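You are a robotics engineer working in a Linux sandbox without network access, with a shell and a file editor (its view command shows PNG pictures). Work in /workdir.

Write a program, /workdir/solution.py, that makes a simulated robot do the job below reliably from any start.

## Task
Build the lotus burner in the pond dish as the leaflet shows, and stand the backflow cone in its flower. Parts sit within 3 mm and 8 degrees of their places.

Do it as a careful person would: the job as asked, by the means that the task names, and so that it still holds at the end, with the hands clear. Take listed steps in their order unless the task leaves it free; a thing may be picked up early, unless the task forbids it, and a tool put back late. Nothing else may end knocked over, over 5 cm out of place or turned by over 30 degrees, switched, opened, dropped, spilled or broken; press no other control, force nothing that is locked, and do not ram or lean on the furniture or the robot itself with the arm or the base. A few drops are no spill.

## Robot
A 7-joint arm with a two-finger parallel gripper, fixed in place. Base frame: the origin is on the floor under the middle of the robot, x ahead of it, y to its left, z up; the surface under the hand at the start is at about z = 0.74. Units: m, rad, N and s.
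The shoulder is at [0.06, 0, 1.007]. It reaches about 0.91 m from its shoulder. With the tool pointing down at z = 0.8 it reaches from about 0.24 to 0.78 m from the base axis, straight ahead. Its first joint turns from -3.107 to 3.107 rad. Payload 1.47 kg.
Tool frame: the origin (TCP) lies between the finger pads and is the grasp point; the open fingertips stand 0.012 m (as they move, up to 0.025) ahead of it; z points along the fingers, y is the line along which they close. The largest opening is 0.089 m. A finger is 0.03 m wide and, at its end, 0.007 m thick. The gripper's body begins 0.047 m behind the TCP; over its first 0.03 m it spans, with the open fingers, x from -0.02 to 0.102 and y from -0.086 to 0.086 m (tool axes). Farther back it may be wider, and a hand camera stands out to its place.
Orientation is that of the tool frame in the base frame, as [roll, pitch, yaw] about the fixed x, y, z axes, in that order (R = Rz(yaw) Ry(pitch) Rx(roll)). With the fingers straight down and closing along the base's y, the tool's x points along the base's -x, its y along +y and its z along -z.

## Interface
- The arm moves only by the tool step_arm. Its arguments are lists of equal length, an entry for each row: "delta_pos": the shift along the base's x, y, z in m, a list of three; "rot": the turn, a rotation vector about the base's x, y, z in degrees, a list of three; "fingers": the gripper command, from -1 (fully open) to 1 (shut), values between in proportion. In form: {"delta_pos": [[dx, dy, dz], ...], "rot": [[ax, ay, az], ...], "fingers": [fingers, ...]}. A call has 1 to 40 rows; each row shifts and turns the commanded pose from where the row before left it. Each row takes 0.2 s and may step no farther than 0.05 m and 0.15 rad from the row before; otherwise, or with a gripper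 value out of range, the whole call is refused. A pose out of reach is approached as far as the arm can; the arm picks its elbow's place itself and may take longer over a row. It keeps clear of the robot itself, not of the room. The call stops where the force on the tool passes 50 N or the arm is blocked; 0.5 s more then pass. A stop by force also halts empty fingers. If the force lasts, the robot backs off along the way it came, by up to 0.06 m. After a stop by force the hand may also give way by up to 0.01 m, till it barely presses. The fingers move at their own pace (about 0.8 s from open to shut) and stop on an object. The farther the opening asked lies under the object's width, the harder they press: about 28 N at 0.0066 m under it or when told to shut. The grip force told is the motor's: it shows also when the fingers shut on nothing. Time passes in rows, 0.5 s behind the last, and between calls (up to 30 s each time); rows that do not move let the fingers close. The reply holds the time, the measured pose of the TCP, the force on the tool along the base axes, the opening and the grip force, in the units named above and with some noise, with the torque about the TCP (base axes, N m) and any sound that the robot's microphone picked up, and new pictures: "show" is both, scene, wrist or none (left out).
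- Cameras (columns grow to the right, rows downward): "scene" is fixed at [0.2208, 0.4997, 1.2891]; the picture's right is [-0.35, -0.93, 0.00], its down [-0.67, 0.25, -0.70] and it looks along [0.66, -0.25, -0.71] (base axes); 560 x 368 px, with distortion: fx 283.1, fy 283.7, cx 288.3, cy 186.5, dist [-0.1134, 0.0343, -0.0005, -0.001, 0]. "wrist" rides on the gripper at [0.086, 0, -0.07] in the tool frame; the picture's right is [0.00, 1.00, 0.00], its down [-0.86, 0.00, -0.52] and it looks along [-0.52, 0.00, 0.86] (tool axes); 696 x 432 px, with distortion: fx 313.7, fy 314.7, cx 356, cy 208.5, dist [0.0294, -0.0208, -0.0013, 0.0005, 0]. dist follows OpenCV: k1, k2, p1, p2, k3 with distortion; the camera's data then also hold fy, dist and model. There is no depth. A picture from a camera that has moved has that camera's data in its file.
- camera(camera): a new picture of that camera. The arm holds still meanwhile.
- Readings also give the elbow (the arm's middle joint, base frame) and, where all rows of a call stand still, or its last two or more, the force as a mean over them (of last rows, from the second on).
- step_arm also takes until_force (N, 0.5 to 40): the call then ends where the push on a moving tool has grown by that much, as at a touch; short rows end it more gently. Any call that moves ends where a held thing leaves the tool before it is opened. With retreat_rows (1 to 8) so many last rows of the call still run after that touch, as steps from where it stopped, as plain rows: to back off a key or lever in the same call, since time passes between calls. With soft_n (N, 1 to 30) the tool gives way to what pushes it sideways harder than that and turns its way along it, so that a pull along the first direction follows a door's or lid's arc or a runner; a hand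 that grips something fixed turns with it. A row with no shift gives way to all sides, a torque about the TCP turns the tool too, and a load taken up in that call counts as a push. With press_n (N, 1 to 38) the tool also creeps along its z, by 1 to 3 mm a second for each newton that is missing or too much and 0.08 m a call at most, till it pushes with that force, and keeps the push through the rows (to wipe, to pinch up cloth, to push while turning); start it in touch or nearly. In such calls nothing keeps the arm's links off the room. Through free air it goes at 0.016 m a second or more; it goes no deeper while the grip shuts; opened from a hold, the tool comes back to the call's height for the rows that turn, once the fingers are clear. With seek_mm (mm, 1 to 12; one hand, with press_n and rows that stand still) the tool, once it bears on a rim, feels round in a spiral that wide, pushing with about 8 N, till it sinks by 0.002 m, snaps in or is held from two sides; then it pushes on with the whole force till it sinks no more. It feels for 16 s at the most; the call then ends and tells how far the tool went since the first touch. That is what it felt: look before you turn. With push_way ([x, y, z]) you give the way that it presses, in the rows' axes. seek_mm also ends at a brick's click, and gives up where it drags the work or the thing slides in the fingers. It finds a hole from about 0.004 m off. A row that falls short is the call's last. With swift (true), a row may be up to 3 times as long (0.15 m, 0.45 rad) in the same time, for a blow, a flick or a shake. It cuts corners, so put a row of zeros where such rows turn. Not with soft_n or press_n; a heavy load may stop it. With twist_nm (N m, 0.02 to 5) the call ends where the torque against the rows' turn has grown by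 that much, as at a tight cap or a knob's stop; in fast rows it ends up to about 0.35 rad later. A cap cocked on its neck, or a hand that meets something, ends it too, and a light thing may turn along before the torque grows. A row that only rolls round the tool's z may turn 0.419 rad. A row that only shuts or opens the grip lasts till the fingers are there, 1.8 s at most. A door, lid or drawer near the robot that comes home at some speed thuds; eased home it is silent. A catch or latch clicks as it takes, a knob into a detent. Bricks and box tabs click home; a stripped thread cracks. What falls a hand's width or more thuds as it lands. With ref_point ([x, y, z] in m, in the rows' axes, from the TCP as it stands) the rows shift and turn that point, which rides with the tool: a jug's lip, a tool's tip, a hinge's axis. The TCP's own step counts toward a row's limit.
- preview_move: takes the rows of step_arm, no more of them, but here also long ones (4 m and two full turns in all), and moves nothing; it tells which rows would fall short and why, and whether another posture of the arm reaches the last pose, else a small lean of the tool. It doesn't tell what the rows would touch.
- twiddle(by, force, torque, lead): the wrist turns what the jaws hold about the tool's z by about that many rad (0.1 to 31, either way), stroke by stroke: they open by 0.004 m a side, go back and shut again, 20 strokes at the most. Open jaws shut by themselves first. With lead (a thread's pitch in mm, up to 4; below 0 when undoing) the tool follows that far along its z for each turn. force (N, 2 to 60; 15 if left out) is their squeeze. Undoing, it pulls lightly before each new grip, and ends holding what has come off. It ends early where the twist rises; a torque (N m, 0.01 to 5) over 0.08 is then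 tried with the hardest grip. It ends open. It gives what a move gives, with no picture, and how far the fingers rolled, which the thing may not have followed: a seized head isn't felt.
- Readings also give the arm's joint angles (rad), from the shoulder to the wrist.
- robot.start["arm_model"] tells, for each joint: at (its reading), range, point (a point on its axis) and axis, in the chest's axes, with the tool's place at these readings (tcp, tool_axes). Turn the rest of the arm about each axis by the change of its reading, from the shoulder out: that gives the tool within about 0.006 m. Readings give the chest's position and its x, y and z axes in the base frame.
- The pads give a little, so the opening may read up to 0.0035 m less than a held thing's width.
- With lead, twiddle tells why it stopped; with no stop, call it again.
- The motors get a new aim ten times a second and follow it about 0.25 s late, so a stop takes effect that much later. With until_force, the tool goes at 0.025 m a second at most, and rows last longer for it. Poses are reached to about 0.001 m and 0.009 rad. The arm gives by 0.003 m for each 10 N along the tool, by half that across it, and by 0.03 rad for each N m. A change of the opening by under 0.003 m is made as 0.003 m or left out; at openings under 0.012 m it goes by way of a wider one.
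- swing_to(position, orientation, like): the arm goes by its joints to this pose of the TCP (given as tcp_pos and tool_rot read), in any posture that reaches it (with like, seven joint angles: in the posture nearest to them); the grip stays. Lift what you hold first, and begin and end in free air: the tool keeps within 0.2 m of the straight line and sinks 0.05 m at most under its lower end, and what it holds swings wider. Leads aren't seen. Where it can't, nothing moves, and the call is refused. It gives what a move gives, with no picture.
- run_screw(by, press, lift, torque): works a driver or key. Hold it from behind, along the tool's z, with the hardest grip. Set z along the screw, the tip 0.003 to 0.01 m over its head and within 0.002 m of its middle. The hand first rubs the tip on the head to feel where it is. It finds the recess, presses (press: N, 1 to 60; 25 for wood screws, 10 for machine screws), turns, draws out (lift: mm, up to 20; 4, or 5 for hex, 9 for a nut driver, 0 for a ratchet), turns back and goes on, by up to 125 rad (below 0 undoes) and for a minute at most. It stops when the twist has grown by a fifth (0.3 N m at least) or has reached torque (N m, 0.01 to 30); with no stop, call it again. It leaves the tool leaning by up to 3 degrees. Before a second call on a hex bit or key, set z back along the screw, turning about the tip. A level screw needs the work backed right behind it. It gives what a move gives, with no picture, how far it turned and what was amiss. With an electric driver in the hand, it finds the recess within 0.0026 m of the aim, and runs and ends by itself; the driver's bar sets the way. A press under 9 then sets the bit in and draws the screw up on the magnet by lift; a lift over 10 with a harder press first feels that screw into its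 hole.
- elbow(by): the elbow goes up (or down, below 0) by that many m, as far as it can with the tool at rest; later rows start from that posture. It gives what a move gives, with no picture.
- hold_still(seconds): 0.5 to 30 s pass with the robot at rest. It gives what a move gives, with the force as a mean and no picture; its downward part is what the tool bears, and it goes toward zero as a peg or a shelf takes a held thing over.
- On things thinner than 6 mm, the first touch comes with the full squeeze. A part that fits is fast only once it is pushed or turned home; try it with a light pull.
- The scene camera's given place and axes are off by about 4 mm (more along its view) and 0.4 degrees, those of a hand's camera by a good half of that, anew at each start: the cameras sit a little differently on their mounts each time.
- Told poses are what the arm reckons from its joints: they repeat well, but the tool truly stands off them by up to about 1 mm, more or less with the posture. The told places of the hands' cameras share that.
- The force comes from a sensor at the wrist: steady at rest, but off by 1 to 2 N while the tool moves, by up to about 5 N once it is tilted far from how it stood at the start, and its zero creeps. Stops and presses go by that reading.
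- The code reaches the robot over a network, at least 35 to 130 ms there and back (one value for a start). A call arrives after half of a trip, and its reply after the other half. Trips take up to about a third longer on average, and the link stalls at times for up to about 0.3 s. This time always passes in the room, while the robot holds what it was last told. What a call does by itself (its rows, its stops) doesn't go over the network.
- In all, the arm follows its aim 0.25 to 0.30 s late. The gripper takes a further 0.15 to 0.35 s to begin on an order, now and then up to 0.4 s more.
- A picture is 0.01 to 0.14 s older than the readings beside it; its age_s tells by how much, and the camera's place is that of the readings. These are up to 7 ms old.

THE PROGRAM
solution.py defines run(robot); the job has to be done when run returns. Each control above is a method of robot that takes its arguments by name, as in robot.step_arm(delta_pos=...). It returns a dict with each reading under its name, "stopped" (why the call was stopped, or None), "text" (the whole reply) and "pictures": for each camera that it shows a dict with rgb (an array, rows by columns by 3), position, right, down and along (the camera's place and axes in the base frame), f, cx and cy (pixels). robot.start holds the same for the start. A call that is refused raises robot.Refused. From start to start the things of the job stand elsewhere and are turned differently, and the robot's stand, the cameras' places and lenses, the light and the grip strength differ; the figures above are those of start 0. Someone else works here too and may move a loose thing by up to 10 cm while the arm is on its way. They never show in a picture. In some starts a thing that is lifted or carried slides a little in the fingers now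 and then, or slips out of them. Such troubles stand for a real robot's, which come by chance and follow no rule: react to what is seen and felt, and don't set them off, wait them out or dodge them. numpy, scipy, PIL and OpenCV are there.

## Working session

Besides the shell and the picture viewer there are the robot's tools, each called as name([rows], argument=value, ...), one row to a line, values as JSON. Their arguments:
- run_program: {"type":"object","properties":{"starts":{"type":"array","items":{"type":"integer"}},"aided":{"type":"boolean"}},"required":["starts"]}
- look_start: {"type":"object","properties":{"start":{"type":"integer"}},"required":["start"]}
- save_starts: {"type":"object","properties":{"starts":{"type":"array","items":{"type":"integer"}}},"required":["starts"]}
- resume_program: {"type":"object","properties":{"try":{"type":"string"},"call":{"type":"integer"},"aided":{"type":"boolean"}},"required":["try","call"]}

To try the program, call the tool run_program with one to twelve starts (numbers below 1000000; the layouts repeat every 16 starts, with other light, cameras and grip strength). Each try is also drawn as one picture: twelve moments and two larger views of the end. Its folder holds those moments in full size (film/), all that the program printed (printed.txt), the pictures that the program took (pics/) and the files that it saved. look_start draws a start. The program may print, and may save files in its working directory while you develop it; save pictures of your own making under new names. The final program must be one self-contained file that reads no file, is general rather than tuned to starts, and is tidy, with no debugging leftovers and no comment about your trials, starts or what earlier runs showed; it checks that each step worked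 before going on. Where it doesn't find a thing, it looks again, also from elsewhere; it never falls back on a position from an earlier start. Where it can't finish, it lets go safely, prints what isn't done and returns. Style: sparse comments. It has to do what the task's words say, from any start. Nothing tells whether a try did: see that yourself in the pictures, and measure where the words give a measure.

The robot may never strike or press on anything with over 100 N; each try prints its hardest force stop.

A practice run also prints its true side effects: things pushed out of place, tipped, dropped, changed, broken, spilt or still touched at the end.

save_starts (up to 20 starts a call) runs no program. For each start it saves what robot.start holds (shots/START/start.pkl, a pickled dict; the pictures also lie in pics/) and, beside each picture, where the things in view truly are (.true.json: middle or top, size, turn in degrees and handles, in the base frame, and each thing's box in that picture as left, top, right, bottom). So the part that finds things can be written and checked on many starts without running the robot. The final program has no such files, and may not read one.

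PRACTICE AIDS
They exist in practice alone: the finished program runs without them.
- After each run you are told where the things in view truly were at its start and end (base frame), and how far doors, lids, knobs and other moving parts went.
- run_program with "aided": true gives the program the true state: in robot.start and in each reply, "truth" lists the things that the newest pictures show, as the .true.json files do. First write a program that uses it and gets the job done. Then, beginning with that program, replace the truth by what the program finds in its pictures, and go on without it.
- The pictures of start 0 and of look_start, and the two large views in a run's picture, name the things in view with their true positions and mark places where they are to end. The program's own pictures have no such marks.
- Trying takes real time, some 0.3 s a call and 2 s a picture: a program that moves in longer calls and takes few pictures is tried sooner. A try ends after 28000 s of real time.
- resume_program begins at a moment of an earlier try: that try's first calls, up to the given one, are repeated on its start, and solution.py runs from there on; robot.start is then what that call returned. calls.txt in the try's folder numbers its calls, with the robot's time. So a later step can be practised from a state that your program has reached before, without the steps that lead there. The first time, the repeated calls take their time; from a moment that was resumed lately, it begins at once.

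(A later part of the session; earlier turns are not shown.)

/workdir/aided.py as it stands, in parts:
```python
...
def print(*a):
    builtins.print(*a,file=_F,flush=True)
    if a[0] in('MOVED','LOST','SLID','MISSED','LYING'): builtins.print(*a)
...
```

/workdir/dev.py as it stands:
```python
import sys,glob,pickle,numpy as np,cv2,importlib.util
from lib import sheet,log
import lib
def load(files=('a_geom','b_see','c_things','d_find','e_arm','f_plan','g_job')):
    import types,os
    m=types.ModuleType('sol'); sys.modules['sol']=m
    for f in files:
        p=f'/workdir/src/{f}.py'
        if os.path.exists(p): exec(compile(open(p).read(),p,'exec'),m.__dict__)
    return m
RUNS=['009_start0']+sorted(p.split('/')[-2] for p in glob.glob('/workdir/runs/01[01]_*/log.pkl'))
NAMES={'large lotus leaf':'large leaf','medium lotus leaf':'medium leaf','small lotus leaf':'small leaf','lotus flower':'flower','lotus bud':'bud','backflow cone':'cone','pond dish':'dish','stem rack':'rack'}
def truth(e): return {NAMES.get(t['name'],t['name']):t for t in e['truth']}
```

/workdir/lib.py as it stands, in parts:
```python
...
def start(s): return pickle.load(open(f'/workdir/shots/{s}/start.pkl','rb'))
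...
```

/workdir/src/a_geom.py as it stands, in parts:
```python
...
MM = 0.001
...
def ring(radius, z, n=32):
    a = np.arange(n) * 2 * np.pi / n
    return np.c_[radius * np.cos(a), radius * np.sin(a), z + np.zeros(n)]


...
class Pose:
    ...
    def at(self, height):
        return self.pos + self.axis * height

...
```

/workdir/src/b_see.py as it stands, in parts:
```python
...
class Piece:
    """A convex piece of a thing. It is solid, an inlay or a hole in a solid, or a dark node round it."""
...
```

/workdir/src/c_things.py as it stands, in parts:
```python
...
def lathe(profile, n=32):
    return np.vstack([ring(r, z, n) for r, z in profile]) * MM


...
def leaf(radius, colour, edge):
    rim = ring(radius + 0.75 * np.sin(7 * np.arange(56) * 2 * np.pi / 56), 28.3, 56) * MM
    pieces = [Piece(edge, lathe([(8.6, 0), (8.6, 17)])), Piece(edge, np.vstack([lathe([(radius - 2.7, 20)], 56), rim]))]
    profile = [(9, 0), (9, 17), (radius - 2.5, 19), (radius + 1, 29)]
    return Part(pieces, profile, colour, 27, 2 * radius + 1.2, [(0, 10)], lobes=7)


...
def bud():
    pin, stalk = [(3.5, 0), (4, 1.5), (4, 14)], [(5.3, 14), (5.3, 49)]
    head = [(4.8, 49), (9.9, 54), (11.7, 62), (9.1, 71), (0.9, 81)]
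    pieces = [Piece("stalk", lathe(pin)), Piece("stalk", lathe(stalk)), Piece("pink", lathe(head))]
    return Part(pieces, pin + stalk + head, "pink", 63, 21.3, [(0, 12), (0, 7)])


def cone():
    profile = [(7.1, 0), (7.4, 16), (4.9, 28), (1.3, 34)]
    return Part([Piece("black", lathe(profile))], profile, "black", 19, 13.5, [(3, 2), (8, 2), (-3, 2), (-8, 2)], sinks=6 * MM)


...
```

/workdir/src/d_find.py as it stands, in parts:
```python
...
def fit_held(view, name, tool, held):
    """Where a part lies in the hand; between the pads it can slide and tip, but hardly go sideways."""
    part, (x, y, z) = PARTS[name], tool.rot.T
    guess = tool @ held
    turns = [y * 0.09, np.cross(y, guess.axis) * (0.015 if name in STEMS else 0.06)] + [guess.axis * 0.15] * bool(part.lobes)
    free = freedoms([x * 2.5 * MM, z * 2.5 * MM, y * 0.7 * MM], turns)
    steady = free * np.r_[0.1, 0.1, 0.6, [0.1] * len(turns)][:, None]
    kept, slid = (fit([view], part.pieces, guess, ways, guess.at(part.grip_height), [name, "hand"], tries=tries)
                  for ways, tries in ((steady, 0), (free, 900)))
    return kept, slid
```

View /workdir/start0/pics/000_scene.png

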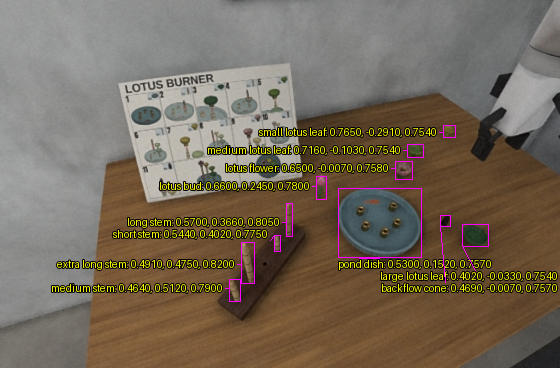

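```bash
cd /workdir && python3 - <<'E'
import re
p='src/c_things.py'; s=open(p).read()
s=s.replace('''    rim = ring(radius + 0.75 * np.sin(7 * np.arange(56) * 2 * np.pi / 56), 28.3, 56) * MM
    pieces = [Piece(edge, lathe([(8.6, 0), (8.6, 17)])), Piece(edge, np.vstack([lathe([(radius - 2.7, 20)], 56), rim]))]
''','''    rim = radius * (1 + 0.029 * np.sin(7 * np.arange(56) * 2 * np.pi / 56))
    blade = lathe([(0.9 * radius, 19.8), (rim, 28.4), (rim - 0.35, 29.1)], 56)
    pieces = [Piece(edge, lathe([(8.7, 0), (8.7, 17)])), Piece(edge, blade)]
''')
s=s.replace("head = [(4.8, 49), (9.9, 54), (11.7, 62), (9.1, 71), (0.9, 81)]","head = [(4.6, 49), (10, 54), (11.7, 62), (9.3, 71), (0.7, 81)]")
s=s.replace("profile = [(7.1, 0), (7.4, 16), (4.9, 28), (1.3, 34)]","profile = [(7.1, 0), (7.55, 15.8), (5.15, 27.4), (1.4, 34)]")
open(p,'w').write(s)
p='src/d_find.py'; s=open(p).read()
s=s.replace('''    kept, slid = (fit([view], part.pieces, guess, ways, guess.at(part.grip_height), [name, "hand"], tries=tries)
''','''    ignore = [name] if name == "cone" else [name, "hand"]
    kept, slid = (fit([view], part.pieces, guess, ways, guess.at(part.grip_height), ignore, tries=tries)
''')
open(p,'w').write(s)
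E
cat e_rep.py; export OMP_NUM_THREADS=1 OPENBLAS_NUM_THREADS=1; (time (python3 e_close.py 0 2 & python3 e_close.py 1 2; wait)) 2>&1 | tail -5; python3 e_rep.py | head -70
python3 - <<'E'
import pickle,numpy as np
for i in range(0,16,3):
    s=pickle.load(open(f'/workdir/shots/{i}/start.pkl','rb')); print(s['chest position'],np.round(s['chest axes'],3).tolist(),s['tcp_pos'],s['joint angles'])
print(s['arm_model'])
E
```

```text
from dev import *
R=sum([pickle.load(open(f'tmp/res{i}.pkl','rb')) for i in(0,1)],[])
g=lambda n:'stem' if 'stem' in n else 'leaf' if 'leaf' in n else n
for key in sorted({(r['kind'],g(r['n'])) for r in R}):
    X=[r for r in R if (r['kind'],g(r['n']))==key]; E=np.array([r['errt'] for r in X]); dt=np.array([abs(r['tilt']-r['tt']) for r in X]); s=[r['s'] for r in X]
    print(*key,len(X),'med',np.median(E,0).round(1),'p50/90/max',np.percentile(np.linalg.norm(E,axis=1),[50,90,100]).round(1),'tilt',np.percentile(dt,[50,90,100]).round(1),'sup',np.percentile(s,[0,10,50]).round(2),'seen',np.percentile([r['seen'] for r in X],[0,50]).round())
k=sys.argv[1:] 
X=sorted([r for r in R if not k or r['kind'] in k or g(r['n']) in k],key=lambda r:-(np.linalg.norm(r['err'])+abs(r['tilt']-r['tt'])*.5))[:18]
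sheet([cv2.imdecode(r['im'],1) for r in X],6,'tmp/a.png',1,[f"{r['run'][9:]} {r['tag'][:9]} {r['errt'].round().astype(int)} {r['tilt']:.0f}/{r['tt']} {r['s']:.2f}" for r in X])

for c in['stem','leaf','flower','cone']:
    X=[r for r in R if r['kind']=='kept' and g(r['n'])==c and r['tt']<3]; Y=[r for r in R if r['kind']=='hover' and g(r['n'])==c and r['moved']>2.5]
    print(c,'gain unslid',np.percentile([r['gain'] for r in X],[50,90,100]).round(3),'false move',np.percentile([r['moved'] for r in X],[50,90,100]).round(1),'gain slid',np.percentile([r['gain'] for r in Y],[0,10,50]).round(3))
print([(r['run'][4:],r['n'],r['tt'],round(r['gain'],2)) for r in R if r['kind']=='kept' and r['tt']>=3])

real	0m32.389s
user	0m59.290s
sys	0m0.873s
dish dish 157 med [-0.1 -0.3  0. ] p50/90/max [0.9 1.6 3.5] tilt [0.2 0.4 1. ] sup [0.   0.67 0.72] seen [  0. 138.]
hover cone 18 med [-0.4 -0.3 -0.1] p50/90/max [1.9 3.4 3.6] tilt [0.7 1.5 2.7] sup [0.5  0.62 0.8 ] seen [22. 28.]
hover flower 18 med [ 0.1 -0.2 -0.6] p50/90/max [1.1 1.6 2.3] tilt [0.3 0.5 0.7] sup [0.41 0.44 0.48] seen [169. 177.]
hover leaf 55 med [-0.2  0.   0.4] p50/90/max [0.9 1.7 2.2] tilt [0.6 1.9 3.2] sup [0.47 0.5  0.58] seen [104. 110.]
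hover stem 66 med [-0.1 -0.2  0.3] p50/90/max [1.  1.7 3.5] tilt [0.4 0.6 0.8] sup [0.34 0.41 0.55] seen [ 88. 154.]
kept cone 18 med [-0.4 -0.3  0.1] p50/90/max [0.8 2.2 3.6] tilt [0.7 2.4 3.5] sup [0.47 0.52 0.7 ] seen [23. 28.]
kept flower 18 med [-0.1 -0.1 -0. ] p50/90/max [1.1 1.4 1.5] tilt [0.4 1.5 3.2] sup [0.4  0.41 0.47] seen [168. 176.]
kept leaf 55 med [0.  0.1 0.1] p50/90/max [0.8 1.4 2.3] tilt [ 0.5  0.9 10.2] sup [0.3  0.48 0.55] seen [101. 110.]
kept stem 66 med [ 0.  -0.1  0.1] p50/90/max [0.8 1.4 4.1] tilt [0.3 0.6 1.1] sup [0.29 0.4  0.54] seen [ 89. 154.]
open bud 12 med [ 0.7 -0.1  0. ] p50/90/max [1.  1.1 1.2] tilt [0. 0. 0.] sup [0.45 0.51 0.56] seen [64. 66.]
open cone 12 med [-0.5 -0.2  0. ] p50/90/max [0.9 1.2 1.4] tilt [0. 0. 0.] sup [0.74 0.78 0.84] seen [58. 60.]
open flower 12 med [-0.4 -0.1 -0.2] p50/90/max [0.7 1.3 1.5] tilt [0. 0. 0.] sup [0.4  0.46 0.5 ] seen [168. 178.]
open leaf 36 med [-0.   0.  -0.6] p50/90/max [1.  1.3 1.7] tilt [0. 0. 0.] sup [0.69 0.71 0.77] seen [104. 110.]
open stem 48 med [-0.1 -0.1  0.2] p50/90/max [0.8 1.4 1.6] tilt [0.2 0.7 1.2] sup [0.12 0.28 0.44] seen [ 14. 134.]
post bud 18 med [ 0.4 -0.1 -0.2] p50/90/max [0.8 1.1 1.3] tilt [0.6 1.1 2.1] sup [0.82 0.82 0.84] seen [42. 44.]
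post stem 73 med [ 0.1 -0.2 -0. ] p50/90/max [ 0.7  1.2 35.6] tilt [0.3 0.8 1.9] sup [0.   0.56 0.68] seen [ 0. 56.]
pre bud 18 med [ 0.5 -0.3 -0.2] p50/90/max [1.  1.5 2.3] tilt [0. 0. 0.] sup [0.75 0.76 0.79] seen [41. 42.]
pre cone 18 med [-0.2 -0.3 -0. ] p50/90/max [0.8 1.4 1.7] tilt [0. 0. 0.] sup [0.71 0.75 0.83] seen [20. 34.]
pre flower 18 med [-0.2 -0.1 -0.2] p50/90/max [0.7 1.4 1.8] tilt [0. 0. 0.] sup [0.63 0.64 0.66] seen [104. 106.]
pre leaf 59 med [-0.1 -0.1 -0.6] p50/90/max [1.  1.4 2.5] tilt [0. 0. 0.] sup [0.68 0.71 0.79] seen [69. 86.]
pre stem 76 med [ 0.1 -0.3  0. ] p50/90/max [0.9 1.4 2.2] tilt [0.3 1.2 2.8] sup [0.12 0.29 0.47] seen [ 7. 71.]
stem gain unslid [0.007 0.027 0.067] false move [0.5 1.  3. ] gain slid [0.006 0.02  0.075]
leaf gain unslid [0.013 0.034 0.057] false move [0.5 1.3 2.1] gain slid [0.018 0.045 0.135]
flower gain unslid [0.003 0.009 0.011] false move [0.5 1.  1.5] gain slid [0.015 0.048 0.137]
cone gain unslid [0.046 0.085 0.134] false move [0.7 1.1 1.2] gain slid [0.118 0.255 0.425]
[('start5', 'cone', 3, np.float64(0.2)), ('start12', 'cone', 3, np.float64(0.14)), ('start20', 'short stem', 3, np.float64(0.01)), ('start7', 'small leaf', 4, np.float64(0.05)), ('start1', 'short stem', 3, np.float64(0.01)), ('start1', 'medium leaf', 3, np.float64(0.1)), ('start14', 'flower', 4, np.float64(0.06)), ('start10', 'large leaf', 4, np.float64(0.11)), ('start10', 'flower', 4, np.float64(0.06)), ('start17', 'short stem', 3, np.float64(0.01)), ('start17', 'small leaf', 4, np.float64(0.09)), ('start3', 'short stem', 4, np.float64(0.0)), ('start3', 'medium leaf', 11, np.float64(0.33)), ('start3', 'cone', 3, np.float64(0.15)), ('start6', 'cone', 4, np.float64(0.24))]
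[0.0, 0.0001, 1.0071] [[1.0, 0.0, 0.0], [0.0, 1.0, 0.0], [0.0, 0.0, 1.0]] [0.4629, -0.0174, 0.9838] [1.466, 1.086, -2.012, 2.152, 0.929, 1.632, 2.325]
[-0.0002, 0.0001, 1.0071] [[1.0, 0.0, 0.0], [0.0, 1.0, 0.0], [0.0, 0.0, 1.0]] [0.4325, -0.1653, 0.999] [-0.628, -0.232, 0.194, 2.187, 0.047, 1.182, 2.681]
[-0.0001, 0.0001, 1.0071] [[1.0, 0.0, 0.0], [0.0, 1.0, 0.0], [0.0, 0.0, 1.0]] [0.4339, 0.2039, 1.088] [0.902, -0.192, -0.36, 1.887, -0.068, 1.435, -2.583]
[0.0001, 0.0001, 1.007] [[1.0, 0.0, 0.0], [0.0, 1.0, 0.0], [0.0, 0.0, 1.0]] [0.33, -0.3812, 1.0589] [-0.934, -0.042, -0.019, 1.824, -0.002, 1.36, 2.189]
[-0.0001, 0.0001, 1.007] [[1.0, 0.0, 0.0], [0.0, 1.0, 0.0], [0.0, 0.0, 1.0]] [0.4287, 0.3183, 1.058] [0.679, 0.026, 0.035, 1.751, -0.002, 1.365, -2.429]
[0.0, -0.0, 1.007] [[1.0, 0.0, 0.0], [0.0, 1.0, 0.0], [0.0, 0.0, 1.0]] [0.4407, -0.3015, 1.0313] [-0.618, 0.021, -0.052, 1.831, 0.002, 1.288, 2.47]
{'at': [-0.61854, 0.02129, -0.05201, 1.8312, 0.00157, 1.2877, 2.46982], 'range': [[-3.05433, 3.05433], [-2.02458, 2.05949], [-3.05433, 3.05433], [-0.05236, 3.15905], [-3.05433, 3.05433], [-1.65806, 3.10669], [-3.05433, 3.05433]], 'point': [[0.06, 0.0, 0.0], [0.06, 0.0, 0.0], [0.0651, -0.0036, 0.2929], [0.1062, -0.0362, 0.2918], [0.3808, -0.2541, 0.2711], [0.3808, -0.2541, 0.2711], [0.4405, -0.3014, 0.1742]], 'axis': [[0.0, 0.0, 1.0], [0.5799, 0.8147, 0.0], [0.0173, -0.0123, 0.9998], [0.6214, 0.7835, -0.0011], [0.7524, -0.5972, -0.2779], [0.6218, 0.7832, 0.0004], [0.0014, -0.0006, -1.0]], 'slides': [False, False, False, False, False, False, False], 'tcp': [0.4407, -0.3015, 0.0244], 'tool_axes': [[-1.0, -0.0007, -0.0014], [-0.0007, 1.0, -0.0006], [0.0014, -0.0006, -1.0]]}
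```

```bash
cd /workdir && cat lib.py | sed -n 1,200p | grep -n "def " ; grep -h "depth" runs/011_*/trace.txt | awk '{print}' | head -30; grep -h -A0 "text" runs/011_start9/trace.txt | head -8 | cut -c1-260; grep -h "SLID\|MOVED" runs/01[01]_*/printed.txt | cut -c1-160
```

```text
3:def K(p): return np.array([[p['f'],0,p['cx']],[0,p.get('fy',p['f']),p['cy']],[0,0,1.]])
4:def Rc(p): return np.array([p['right'],p['down'],p['along']],float)
5:def rays(p,uv):
9:def onz(p,uv,z):
12:def proj(p,P):
15:def start(s): return pickle.load(open(f'/workdir/shots/{s}/start.pkl','rb'))
16:def loadpic(path):
21:def warp(p,o,u,v,w,h,res):
28:def side(p,c,z0,z1,half=0.035,res=0.00015,gain=1.5):
37:def top(p,c,z,half=0.1,res=0.0003,yaw=0,gain=1.2,grid=0.01):
46:def log(run):
50:def sheet(ims,cols,path='/workdir/tmp/a.png',sc=1,labels=None):
  depth [-0.3  0.1 12.8] [-0.4, -0.4, 0.3]
  depth [ 0.2 -0.6 13.7] [0.0, -0.2, 1.1]
  depth [ 0.1 -0.1 12.5] [0.0, -0.1, 0.1]
  depth [ 0.9 -0.2  0.1] [-0.1, 0.0, 0.6]
  depth [ 0.3  0.6 -0.2] [0.3, -0.2, 0.2]
  depth [ 0.3 -0.7 -0.2] [-0.2, 0.0, 0.6]
  depth [ 0.1  0.2 -0.3] [0.2, -0.1, 0.5]
  depth [0.7 0.2 0.4] [-0.3, -0.2, 0.5]
  depth [-0.5 -0.2  0.2] [-0.6, 0.1, 0.9]
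  depth [ 0.4 -0.1 -0.2] [-0.3, -0.1, 1.2]
  depth [ 0.7  0.5 13.1] [-0.7, 1.2, 1.0]
  depth [1.1 0.9 0. ] [-0.4, 0.3, 0.8]
  depth [ 0.5  1.  -0. ] [-0.3, 0.6, 0.8]
  depth [ 0.7  0.1 -0.2] [0.0, 0.2, 0.8]
  depth [0.1 0.4 0.3] [0.0, -0.1, 0.8]
  depth [ 0.6  0.6 -0.3] [-0.2, -0.3, 0.6]
  depth [-0.1 -0.1  0.3] [-0.1, -0.4, 0.7]
  depth [ 0.6 -0.1 -0.3] [-0.1, -0.2, 0.9]
  depth [0.1 0.2 0.3] [0.4, 0.0, 1.0]
  depth [0.8 0.5 8.4] [0.1, -0.2, 1.0]
  depth [-0.7 -0.7 -0.1] [-0.3, -0.4, 0.6]
  depth [0.3 0.5 0.2] [0.2, 0.1, 0.8]
  depth [-0.  -0.4 12.8] [-0.5, 0.0, 0.3]
  depth [ 0.   0.8 -0.2] [-0.1, 0.1, 0.3]
  depth [ 0.   0.  -0.2] [0.3, 0.0, 0.6]
  depth [ 0.9 -0.  -0.2] [0.0, 0.1, 0.7]
  depth [ 0.2  0.2 -0.6] [0.2, 0.3, 0.8]
  depth [ 0.5 -0.3  0. ] [0.4, 0.1, 0.7]
  depth [-0.1 -0.5 -0.5] [0.1, 0.8, -0.2]
  depth [0.3 0.7 0.2] [0.8, 0.7, 0.7]
   text ['stopped in row 13: the force on the tool changed by as much as was asked; the commanded pose now lies on the r'] t 38.6 at [0.5893, -0.0111, 0.8129] open 0.012 F [0.7, -0.7, 1.1]
--
   text ['stopped in row 14: the force on the tool changed by as much as was asked; the commanded pose now lies on the r'] t 67.7 at [0.593, -0.0114, 0.8433] open 0.0577 F [0.1, -0.7, 0.6]
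--
   text ['stopped in row 13: the force on the tool changed by as much as was asked; the commanded pose now lies on the r'] t 94.7 at [0.5658, 0.0302, 0.843] open 0.012 F [-0.4, 0.2, 1.0]
--
   text ['stopped in row 13: the force on the tool changed by as much as was asked; the commanded pose now lies on the r'] t 119.9 at [0.5678, 0.0248, 0.8746] open 0.0497 F [-0.2, -0.1, 0.6]
--
MOVED short stem [0.616, 0.133, 0.8] -136.0 -> [0.615 0.133 0.789] -139.0 0 t 44.5
MOVED large leaf [0.614, 0.135, 0.865] 96.0 -> [0.615 0.133 0.818] 96.0 0 t 74.6
MOVED medium stem [0.63, 0.175, 0.849] 162.0 -> [0.631 0.175 0.804] 162.0 0 t 103.5
SLID medium leaf [-1.1  1.2  2. ] 3
MOVED medium leaf [0.629, 0.176, 0.896] -113.0 -> [0.632 0.175 0.848] -113.0 0 t 132.9
MOVED stem rack [0.587, 0.497, 0.75] -109.0 -> [0.588 0.495 0.75 ] -108.0 0 t 143.6
MOVED extra long stem [0.602, 0.538, 0.82] -108.0 -> [0.603 0.536 0.82 ] -107.0 0 t 145.6
MOVED stem rack [0.588, 0.495, 0.75] -108.0 -> [0.59  0.493 0.75 ] -107.0 0 t 145.6
SLID long stem [ 5.  -6.  -0.2] 2
MOVED long stem [0.564, 0.403, 0.822] -108.0 -> [0.642 0.272 0.767] 5.0 114 t 155.9
MOVED small leaf [0.641, 0.272, 0.899] 38.0 -> [0.692 0.303 0.754] -13.0 65 t 183.7
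SLID short stem [1.8 1.4 0.6] 1
MOVED short stem [0.628, 0.107, 0.835] -11.0 -> [0.627 0.105 0.789] -11.0 0 t 43.0
MOVED large leaf [0.626, 0.106, 0.863] 169.0 -> [0.626 0.105 0.818] 169.0 0 t 66.4
MOVED medium stem [0.667, 0.089, 0.849] 164.0 -> [0.668 0.088 0.804] 163.0 0 t 94.5
MOVED medium leaf [0.668, 0.089, 0.894] 48.0 -> [0.668 0.088 0.848] 48.0 0 t 122.8
MOVED long stem [0.702, 0.116, 0.864] -129.0 -> [0.704 0.115 0.819] -129.0 0 t 149.3
MOVED small leaf [0.703, 0.118, 0.924] -112.0 -> [0.704 0.115 0.878] -112.0 0 t 184.8
MOVED extra long stem [0.696, 0.161, 0.879] 111.0 -> [0.697 0.159 0.834] 111.0 0 t 214.9
MOVED flower [0.696, 0.16, 0.957] -7.0 -> [0.697 0.159 0.912] -7.0 0 t 244.2
SLID bud [-0.2 -2.2  1. ] 8
MOVED bud [0.654, 0.184, 0.814] -95.0 -> [0.654 0.184 0.8  ] -96.0 0 t 266.3
MOVED cone [0.696, 0.16, 0.978] -165.0 -> [0.697 0.159 0.933] -165.0 0 t 290.1
MOVED short stem [0.587, 0.186, 0.801] -134.0 -> [0.586 0.185 0.789] -137.0 0 t 40.5
MOVED large leaf [0.586, 0.186, 0.863] -51.0 -> [0.586 0.185 0.818] -51.0 0 t 65.2
MOVED medium stem [0.629, 0.178, 0.848] 18.0 -> [0.629 0.176 0.804] 18.0 0 t 97.8
MOVED medium leaf [0.63, 0.176, 0.894] 22.0 -> [0.629 0.176 0.848] 21.0 0 t 123.1
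MOVED long stem [0.66, 0.21, 0.864] -113.0 -> [0.66  0.209 0.819] -113.0 0 t 148.0
MOVED small leaf [0.659, 0.209, 0.923] 125.0 -> [0.66  0.209 0.878] 125.0 1 t 170.6
SLID extra long stem [-0.7  0.2 -4.1] 1
MOVED extra long stem [0.644, 0.25, 0.875] 130.0 -> [0.645 0.25  0.834] 130.0 0 t 194.4
MOVED flower [0.645, 0.251, 0.958] 69.0 -> [0.645 0.251 0.912] 69.0 0 t 219.8
MOVED bud [0.599, 0.269, 0.846] 158.0 -> [0.598 0.268 0.8  ] 158.0 0 t 249.3
MOVED cone [0.644, 0.257, 0.939] -70.0 -> [0.646 0.241 0.932] -62.0 52 t 275.0
MOVED short stem [0.577, -0.021, 0.833] -20.0 -> [ 0.578 -0.02   0.789] -20.0 0 t 43.4
MOVED large leaf [0.578, -0.02, 0.863] -136.0 -> [ 0.578 -0.02   0.818] -136.0 0 t 71.1
MOVED medium stem [0.562, 0.02, 0.849] -69.0 -> [0.563 0.022 0.804] -69.0 0 t 102.7
MOVED medium leaf [0.56, 0.021, 0.894] -174.0 -> [0.563 0.022 0.848] -173.0 1 t 134.3
MOVED long stem [0.518, 0.03, 0.864] -108.0 -> [0.519 0.03  0.819] -109.0 1 t 160.1
MOVED small leaf [0.519, 0.029, 0.923] 33.0 -> [0.519 0.03  0.878] 33.0 0 t 189.8
MOVED extra long stem [0.491, -0.006, 0.879] -67.0 -> [ 0.491 -0.005  0.834] -67.0 0 t 213.0
MOVED flower [0.491, -0.006, 0.958] -44.0 -> [ 0.492 -0.004  0.912] -44.0 0 t 238.4
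MOVED bud [0.5, -0.054, 0.846] 160.0 -> [ 0.501 -0.054  0.8  ] 160.0 0 t 270.0
MOVED extra long stem [0.491, -0.005, 0.834] -67.0 -> [ 0.492 -0.001  0.834] -67.0 3 t 274.7
MOVED flower [0.491, -0.005, 0.912] -44.0 -> [0.493 0.003 0.912] -44.0 3 t 274.7
MOVED extra long stem [0.492, -0.001, 0.834] -67.0 -> [ 0.491 -0.004  0.834] -67.0 0 t 300.6
MOVED flower [0.493, 0.003, 0.912] -44.0 -> [ 0.491 -0.004  0.912] -44.0 0 t 300.6
MOVED cone [0.492, 0.003, 0.977] 21.0 -> [ 0.491 -0.004  0.933] 21.0 0 t 300.6
SLID short stem [-2.  -0.9 -0.4] 2
MOVED short stem [0.7, 0.045, 0.801] -59.0 -> [0.698 0.044 0.789] -47.0 0 t 45.3
MOVED large leaf [0.698, 0.043, 0.864] 104.0 -> [0.699 0.043 0.818] 105.0 0 t 72.8
MOVED medium stem [0.737, 0.061, 0.85] -164.0 -> [0.739 0.062 0.804] -164.0 0 t 102.9
MOVED medium leaf [0.738, 0.06, 0.893] -148.0 -> [0.739 0.062 0.848] -148.0 0 t 140.8
MOVED stem rack [0.692, 0.425, 0.75] -90.0 -> [0.693 0.423 0.75 ] -90.0 0 t 157.5
MOVED long stem [0.744, 0.104, 0.864] -29.0 -> [0.745 0.107 0.819] -29.0 0 t 166.8
MOVED small leaf [0.745, 0.107, 0.923] 74.0 -> [0.745 0.107 0.878] 74.0 0 t 196.2
MOVED extra long stem [0.708, 0.129, 0.879] -155.0 -> [0.708 0.132 0.834] -154.0 0 t 221.5
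MOVED flower [0.709, 0.13, 0.957] 118.0 -> [0.709 0.131 0.912] 118.0 0 t 252.0
MOVED bud [0.659, 0.118, 0.845] 104.0 -> [0.66  0.119 0.8  ] 104.0 0 t 282.5
SLID cone [ 0.2 -2.5  0.1] 1
MOVED cone [0.709, 0.129, 0.978] 124.0 -> [0.709 0.131 0.933] 124.0 1 t 309.7
MOVED short stem [0.486, 0.206, 0.834] -4.0 -> [0.485 0.206 0.789] -3.0 0 t 47.4
MOVED large leaf [0.484, 0.205, 0.863] -80.0 -> [0.485 0.206 0.818] -80.0 0 t 72.5
MOVED medium stem [0.451, 0.176, 0.849] -31.0 -> [0.452 0.177 0.804] -31.0 0 t 100.6
MOVED medium leaf [0.451, 0.176, 0.894] -180.0 -> [0.452 0.177 0.848] -180.0 0 t 127.4
MOVED long stem [0.458, 0.133, 0.864] -26.0 -> [0.46  0.133 0.819] -26.0 0 t 153.6
MOVED small leaf [0.458, 0.134, 0.923] -83.0 -> [0.46  0.133 0.878] -83.0 0 t 183.6
MOVED extra long stem [0.501, 0.12, 0.879] -158.0 -> [0.503 0.12  0.834] -158.0 1 t 212.7
MOVED flower [0.503, 0.122, 0.958] 94.0 -> [0.503 0.121 0.912] 94.0 1 t 240.0
MOVED bud [0.545, 0.146, 0.812] -169.0 -> [0.545 0.146 0.8  ] -166.0 0 t 271.4
SLID cone [-0.8 -0.2 -3.3] 3
MOVED cone [0.502, 0.118, 0.974] 25.0 -> [0.503 0.12  0.933] 25.0 0 t 301.7
MOVED short stem [0.593, 0.123, 0.802] -7.0 -> [0.592 0.122 0.789] -1.0 0 t 46.1
MOVED large leaf [0.592, 0.123, 0.833] 23.0 -> [0.592 0.122 0.818] 25.0 0 t 70.2
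MOVED medium stem [0.622, 0.088, 0.816] 62.0 -> [0.621 0.088 0.804] 65.0 0 t 99.0
MOVED medium leaf [0.62, 0.088, 0.893] 76.0 -> [0.621 0.088 0.848] 76.0 0 t 133.9
MOVED long stem [0.664, 0.096, 0.864] -105.0 -> [0.665 0.096 0.819] -105.0 0 t 159.7
MOVED small leaf [0.664, 0.096, 0.923] -37.0 -> [0.665 0.096 0.878] -37.0 0 t 186.9
MOVED extra long stem [0.677, 0.139, 0.879] -51.0 -> [0.679 0.139 0.834] -52.0 0 t 211.2
SLID flower [ 0.5 -1.8  1. ] 4
MOVED flower [0.679, 0.138, 0.958] -152.0 -> [0.679 0.138 0.912] -152.0 0 t 239.0
MOVED bud [0.651, 0.179, 0.845] -20.0 -> [0.652 0.181 0.8  ] -21.0 0 t 265.2
MOVED cone [0.678, 0.139, 0.978] -91.0 -> [0.68  0.139 0.933] -91.0 1 t 295.7
MOVED short stem [0.607, 0.167, 0.802] -8.0 -> [0.607 0.168 0.789] -13.0 0 t 42.1
MOVED large leaf [0.608, 0.167, 0.864] 168.0 -> [0.607 0.168 0.818] 168.0 0 t 67.3
MOVED medium stem [0.566, 0.147, 0.849] -36.0 -> [0.566 0.149 0.804] -36.0 0 t 95.4
MOVED medium leaf [0.566, 0.149, 0.894] -54.0 -> [0.566 0.15  0.848] -54.0 1 t 122.6
MOVED long stem [0.562, 0.104, 0.863] -28.0 -> [0.563 0.105 0.819] -28.0 0 t 149.3
MOVED small leaf [0.563, 0.103, 0.924] -163.0 -> [0.563 0.105 0.878] -163.0 0 t 174.0
MOVED extra long stem [0.6, 0.081, 0.879] -161.0 -> [0.6   0.081 0.834] -161.0 0 t 198.3
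MOVED flower [0.6, 0.081, 0.957] -136.0 -> [0.601 0.08  0.912] -136.0 1 t 223.5
MOVED bud [0.646, 0.096, 0.845] 64.0 -> [0.648 0.095 0.8  ] 64.0 0 t 249.5
MOVED extra long stem [0.6, 0.08, 0.834] -161.0 -> [0.596 0.08  0.834] -161.0 3 t 256.6
MOVED flower [0.601, 0.08, 0.912] -136.0 -> [0.592 0.08  0.912] -137.0 3 t 256.6
MOVED flower [0.593, 0.081, 0.912] -137.0 -> [0.594 0.084 0.912] -137.0 3 t 278.3
MOVED cone [0.594, 0.084, 0.939] -19.0 -> [0.593 0.085 0.933] -18.0 3 t 278.3
MOVED short stem [0.595, 0.183, 0.834] -4.0 -> [0.596 0.182 0.789] -4.0 0 t 44.6
MOVED large leaf [0.597, 0.182, 0.863] 108.0 -> [0.596 0.182 0.818] 108.0 0 t 71.9
MOVED medium stem [0.641, 0.174, 0.817] 46.0 -> [0.64  0.173 0.804] 48.0 0 t 103.0
MOVED medium leaf [0.64, 0.173, 0.894] 124.0 -> [0.64  0.174 0.848] 124.0 1 t 132.9
MOVED long stem [0.669, 0.206, 0.864] -100.0 -> [0.669 0.206 0.819] -100.0 0 t 156.5
MOVED small leaf [0.667, 0.206, 0.924] 103.0 -> [0.67  0.206 0.878] 103.0 0 t 182.5
MOVED extra long stem [0.652, 0.246, 0.88] 157.0 -> [0.654 0.248 0.834] 157.0 1 t 213.6
MOVED flower [0.653, 0.248, 0.957] -84.0 -> [0.654 0.248 0.912] -84.0 0 t 244.0
MOVED bud [0.607, 0.265, 0.846] 36.0 -> [0.607 0.265 0.8  ] 36.0 0 t 272.7
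MOVED short stem [0.62, 0.039, 0.833] -10.0 -> [0.622 0.04  0.789] -10.0 0 t 44.0
MOVED large leaf [0.621, 0.039, 0.863] -95.0 -> [0.622 0.041 0.818] -95.0 0 t 70.4
MOVED medium stem [0.578, 0.053, 0.849] -41.0 -> [0.579 0.054 0.804] -40.0 0 t 95.2
MOVED medium leaf [0.578, 0.054, 0.894] 160.0 -> [0.579 0.055 0.848] 160.0 1 t 122.1
MOVED long stem [0.545, 0.025, 0.864] -65.0 -> [0.545 0.025 0.819] -65.0 0 t 145.1
MOVED small leaf [0.545, 0.024, 0.924] -79.0 -> [0.545 0.025 0.878] -79.0 0 t 171.2
MOVED extra long stem [0.555, -0.018, 0.879] 156.0 -> [ 0.555 -0.018  0.834] 156.0 0 t 199.3
MOVED flower [0.555, -0.017, 0.957] 133.0 -> [ 0.555 -0.018  0.912] 133.0 1 t 226.3
MOVED bud [0.597, -0.04, 0.845] -86.0 -> [ 0.599 -0.041  0.8  ] -86.0 0 t 256.8
MOVED extra long stem [0.555, -0.018, 0.834] 156.0 -> [ 0.554 -0.015  0.834] 168.0 2 t 266.5
MOVED flower [0.555, -0.018, 0.912] 133.0 -> [ 0.554 -0.012  0.912] -138.0 3 t 266.5
MOVED extra long stem [0.554, -0.015, 0.834] 168.0 -> [ 0.555 -0.018  0.834] 168.0 0 t 287.2
MOVED flower [0.554, -0.012, 0.912] -138.0 -> [ 0.555 -0.017  0.912] -138.0 0 t 287.2
MOVED cone [0.554, -0.012, 0.976] 126.0 -> [ 0.555 -0.017  0.933] 126.0 0 t 287.2
MOVED long stem [0.558, 0.412, 0.805] -109.0 -> [0.556 0.412 0.805] -109.0 0 t 29.8
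MOVED short stem [0.616, 0.137, 0.803] -137.0 -> [0.615 0.133 0.789] -142.0 0 t 44.8
MOVED large leaf [0.615, 0.133, 0.863] 101.0 -> [0.615 0.133 0.818] 101.0 0 t 75.2
MOVED medium stem [0.63, 0.176, 0.848] 161.0 -> [0.631 0.175 0.804] 161.0 0 t 99.9
MOVED medium leaf [0.63, 0.175, 0.893] -115.0 -> [0.632 0.175 0.848] -115.0 0 t 130.8
MOVED long stem [0.603, 0.209, 0.864] 152.0 -> [0.603 0.21  0.819] 152.0 0 t 160.9
MOVED small leaf [0.602, 0.212, 0.924] 31.0 -> [0.604 0.21  0.878] 30.0 0 t 184.6
MOVED extra long stem [0.559, 0.202, 0.88] -152.0 -> [0.56  0.202 0.834] -152.0 1 t 213.2
MOVED flower [0.559, 0.203, 0.958] -74.0 -> [0.561 0.201 0.912] -74.0 0 t 248.0
MOVED bud [0.535, 0.159, 0.846] -115.0 -> [0.535 0.158 0.8  ] -115.0 0 t 276.9
MOVED flower [0.562, 0.2, 0.912] -74.0 -> [0.561 0.202 0.912] -74.0 0 t 309.4
MOVED cone [0.57, 0.198, 0.939] 149.0 -> [0.569 0.2   0.939] 149.0 0 t 309.4
MOVED short stem [0.699, 0.044, 0.8] -60.0 -> [0.699 0.044 0.789] -65.0 0 t 42.0
MOVED large leaf [0.699, 0.046, 0.864] 104.0 -> [0.699 0.044 0.818] 104.0 0 t 70.2
MOVED medium stem [0.738, 0.063, 0.849] -164.0 -> [0.739 0.062 0.804] -163.0 0 t 100.2
MOVED medium leaf [0.738, 0.064, 0.894] -139.0 -> [0.739 0.062 0.848] -139.0 0 t 123.1
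MOVED long stem [0.744, 0.109, 0.864] -29.0 -> [0.745 0.106 0.819] -29.0 1 t 151.2
MOVED small leaf [0.744, 0.108, 0.923] 74.0 -> [0.745 0.106 0.878] 74.0 1 t 181.1
MOVED extra long stem [0.708, 0.133, 0.878] -155.0 -> [0.708 0.132 0.834] -155.0 0 t 202.8
MOVED flower [0.709, 0.133, 0.957] 118.0 -> [0.708 0.131 0.912] 118.0 0 t 232.6
MOVED bud [0.659, 0.119, 0.846] 103.0 -> [0.66  0.119 0.8  ] 104.0 0 t 263.1
MOVED cone [0.707, 0.132, 0.978] 124.0 -> [0.708 0.131 0.933] 124.0 0 t 291.7
MOVED short stem [0.546, 0.205, 0.801] -14.0 -> [0.544 0.204 0.789] -14.0 0 t 41.4
MOVED large leaf [0.545, 0.204, 0.863] 4.0 -> [0.544 0.204 0.818] 4.0 0 t 65.7
MOVED medium stem [0.623, 0.556, 0.948] -91.0 -> [0.581 0.135 0.8  ] -91.0 0 t 94.4
SLID medium leaf [-0.9  1.9  1.6] 11
MOVED medium stem [0.582, 0.134, 0.8] -91.0 -> [0.671 0.029 0.746] -35.0 90 t 121.6
MOVED medium leaf [0.581, 0.136, 0.86] 143.0 -> [0.548 0.126 0.771] -96.0 56 t 121.6
MOVED long stem [0.599, 0.149, 0.864] -111.0 -> [0.6   0.149 0.819] -111.0 0 t 144.9
MOVED small leaf [0.6, 0.148, 0.924] -115.0 -> [0.6   0.149 0.878] -115.0 0 t 168.1
MOVED extra long stem [0.629, 0.18, 0.879] -79.0 -> [0.63  0.182 0.834] -79.0 0 t 194.3
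MOVED flower [0.631, 0.181, 0.957] 160.0 -> [0.63  0.183 0.912] 160.0 0 t 220.6
SLID bud [2.4 0.1 0.9] 7
MOVED bud [0.624, 0.23, 0.814] -61.0 -> [0.624 0.232 0.8  ] -54.0 0 t 250.4
MOVED cone [0.629, 0.181, 0.979] 82.0 -> [0.629 0.182 0.933] 82.0 0 t 285.1
MOVED short stem [0.586, 0.186, 0.801] -133.0 -> [0.585 0.185 0.789] -133.0 0 t 40.0
MOVED large leaf [0.586, 0.185, 0.864] -51.0 -> [0.585 0.185 0.818] -51.0 0 t 59.6
MOVED medium stem [0.63, 0.176, 0.816] 19.0 -> [0.629 0.176 0.804] 21.0 0 t 86.7
MOVED medium leaf [0.63, 0.177, 0.893] 21.0 -> [0.63  0.176 0.848] 21.0 0 t 120.8
MOVED long stem [0.66, 0.21, 0.864] -114.0 -> [0.66  0.209 0.819] -114.0 0 t 142.9
MOVED small leaf [0.659, 0.209, 0.923] 124.0 -> [0.66  0.208 0.878] 124.0 0 t 168.2
MOVED extra long stem [0.645, 0.251, 0.878] 148.0 -> [0.645 0.251 0.834] 148.0 0 t 194.9
MOVED flower [0.645, 0.251, 0.956] 70.0 -> [0.645 0.25  0.912] 70.0 0 t 220.3
MOVED bud [0.598, 0.268, 0.845] 158.0 -> [0.598 0.268 0.8  ] 158.0 0 t 249.4
MOVED cone [0.644, 0.251, 0.977] -41.0 -> [0.645 0.25  0.933] -41.0 0 t 280.8
MOVED short stem [0.721, 0.021, 0.834] -20.0 -> [0.722 0.02  0.789] -19.0 0 t 41.3
MOVED large leaf [0.723, 0.021, 0.833] 105.0 -> [0.722 0.019 0.818] 107.0 1 t 65.8
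MOVED medium stem [0.748, 0.064, 0.818] -90.0 -> [0.887 0.03  0.746] -30.0 90 t 93.4
MOVED medium stem [0.887, 0.03, 0.746] -30.0 -> [0.906 0.019 0.746] 150.0 90 t 97.0
MOVED medium stem [0.906, 0.019, 0.746] 150.0 -> [0.882 0.036 0.746] -36.0 90 t 121.8
MOVED medium leaf [0.906, 0.019, 0.872] 139.0 -> [0.84  0.017 0.755] 175.0 56 t 121.8
MOVED long stem [0.714, 0.098, 0.863] -109.0 -> [0.715 0.097 0.819] -109.0 0 t 150.1
MOVED small leaf [0.715, 0.098, 0.923] 86.0 -> [0.715 0.097 0.878] 86.0 0 t 179.0
MOVED extra long stem [0.67, 0.093, 0.879] -128.0 -> [0.671 0.092 0.834] -128.0 0 t 205.5
MOVED flower [0.67, 0.092, 0.957] -161.0 -> [0.672 0.093 0.912] -161.0 0 t 234.2
MOVED bud [0.642, 0.052, 0.846] -144.0 -> [0.643 0.051 0.8  ] -144.0 0 t 263.9
MOVED cone [0.672, 0.094, 0.978] -146.0 -> [0.671 0.093 0.933] -145.0 0 t 296.1
MOVED short stem [0.53, 0.037, 0.801] -5.0 -> [0.531 0.038 0.789] -7.0 0 t 44.8
MOVED large leaf [0.53, 0.038, 0.863] -112.0 -> [0.531 0.038 0.818] -112.0 0 t 74.1
MOVED medium stem [0.49, 0.014, 0.849] 2.0 -> [0.491 0.016 0.804] 2.0 0 t 103.6
MOVED medium leaf [0.489, 0.015, 0.893] -67.0 -> [0.491 0.016 0.848] -67.0 0 t 132.4
MOVED long stem [0.489, -0.03, 0.864] 172.0 -> [ 0.49  -0.028  0.819] 172.0 0 t 161.0
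MOVED small leaf [0.49, -0.03, 0.924] -59.0 -> [ 0.49  -0.029  0.878] -60.0 0 t 188.2
MOVED extra long stem [0.527, -0.05, 0.879] -142.0 -> [ 0.529 -0.051  0.834] -142.0 0 t 214.2
MOVED flower [0.528, -0.051, 0.957] -95.0 -> [ 0.529 -0.05   0.912] -95.0 0 t 236.2
MOVED bud [0.574, -0.034, 0.844] -148.0 -> [ 0.576 -0.033  0.8  ] -148.0 0 t 265.7
MOVED cone [0.528, -0.051, 0.977] -174.0 -> [ 0.528 -0.05   0.933] -174.0 0 t 299.4
MOVED short stem [0.63, 0.116, 0.803] -9.0 -> [0.628 0.115 0.789] -10.0 0 t 41.3
MOVED large leaf [0.629, 0.115, 0.864] -149.0 -> [0.628 0.114 0.818] -149.0 1 t 67.8
MOVED medium stem [0.673, 0.103, 0.817] -105.0 -> [0.671 0.105 0.804] -113.0 0 t 95.6
MOVED medium leaf [0.67, 0.104, 0.893] 69.0 -> [0.672 0.104 0.848] 69.0 1 t 121.3
MOVED long stem [0.701, 0.137, 0.863] -86.0 -> [0.702 0.137 0.819] -86.0 0 t 148.4
MOVED small leaf [0.702, 0.136, 0.923] -168.0 -> [0.703 0.137 0.878] -168.0 0 t 174.2
MOVED extra long stem [0.686, 0.18, 0.879] 151.0 -> [0.688 0.179 0.834] 151.0 0 t 200.5
MOVED flower [0.686, 0.178, 0.957] 57.0 -> [0.689 0.18  0.912] 57.0 1 t 227.7
MOVED bud [0.641, 0.198, 0.845] 153.0 -> [0.641 0.198 0.8  ] 153.0 0 t 250.6
MOVED cone [0.689, 0.179, 0.978] -3.0 -> [0.69  0.179 0.933] -3.0 1 t 280.4
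MOVED short stem [0.595, -0.01, 0.833] -14.0 -> [ 0.595 -0.011  0.789] -14.0 0 t 41.9
MOVED large leaf [0.594, -0.01, 0.864] -113.0 -> [ 0.595 -0.011  0.818] -113.0 0 t 70.7
MOVED medium stem [0.569, 0.025, 0.849] -81.0 -> [0.569 0.025 0.804] -81.0 0 t 97.9
MOVED medium leaf [0.569, 0.025, 0.893] 87.0 -> [0.569 0.025 0.848] 87.0 0 t 123.7
MOVED long stem [0.524, 0.02, 0.864] -106.0 -> [0.525 0.021 0.819] -106.0 0 t 149.1
MOVED small leaf [0.525, 0.021, 0.923] 124.0 -> [0.525 0.022 0.878] 124.0 0 t 179.7
MOVED extra long stem [0.507, -0.019, 0.878] -63.0 -> [ 0.508 -0.02   0.834] -63.0 0 t 206.2
MOVED flower [0.507, -0.019, 0.957] -69.0 -> [ 0.509 -0.02   0.912] -69.0 1 t 236.1
MOVED bud [0.53, -0.064, 0.846] 34.0 -> [ 0.53  -0.064  0.8  ] 34.0 0 t 264.4
MOVED cone [0.509, -0.02, 0.977] 114.0 -> [ 0.509 -0.021  0.933] 115.0 1 t 286.4
```

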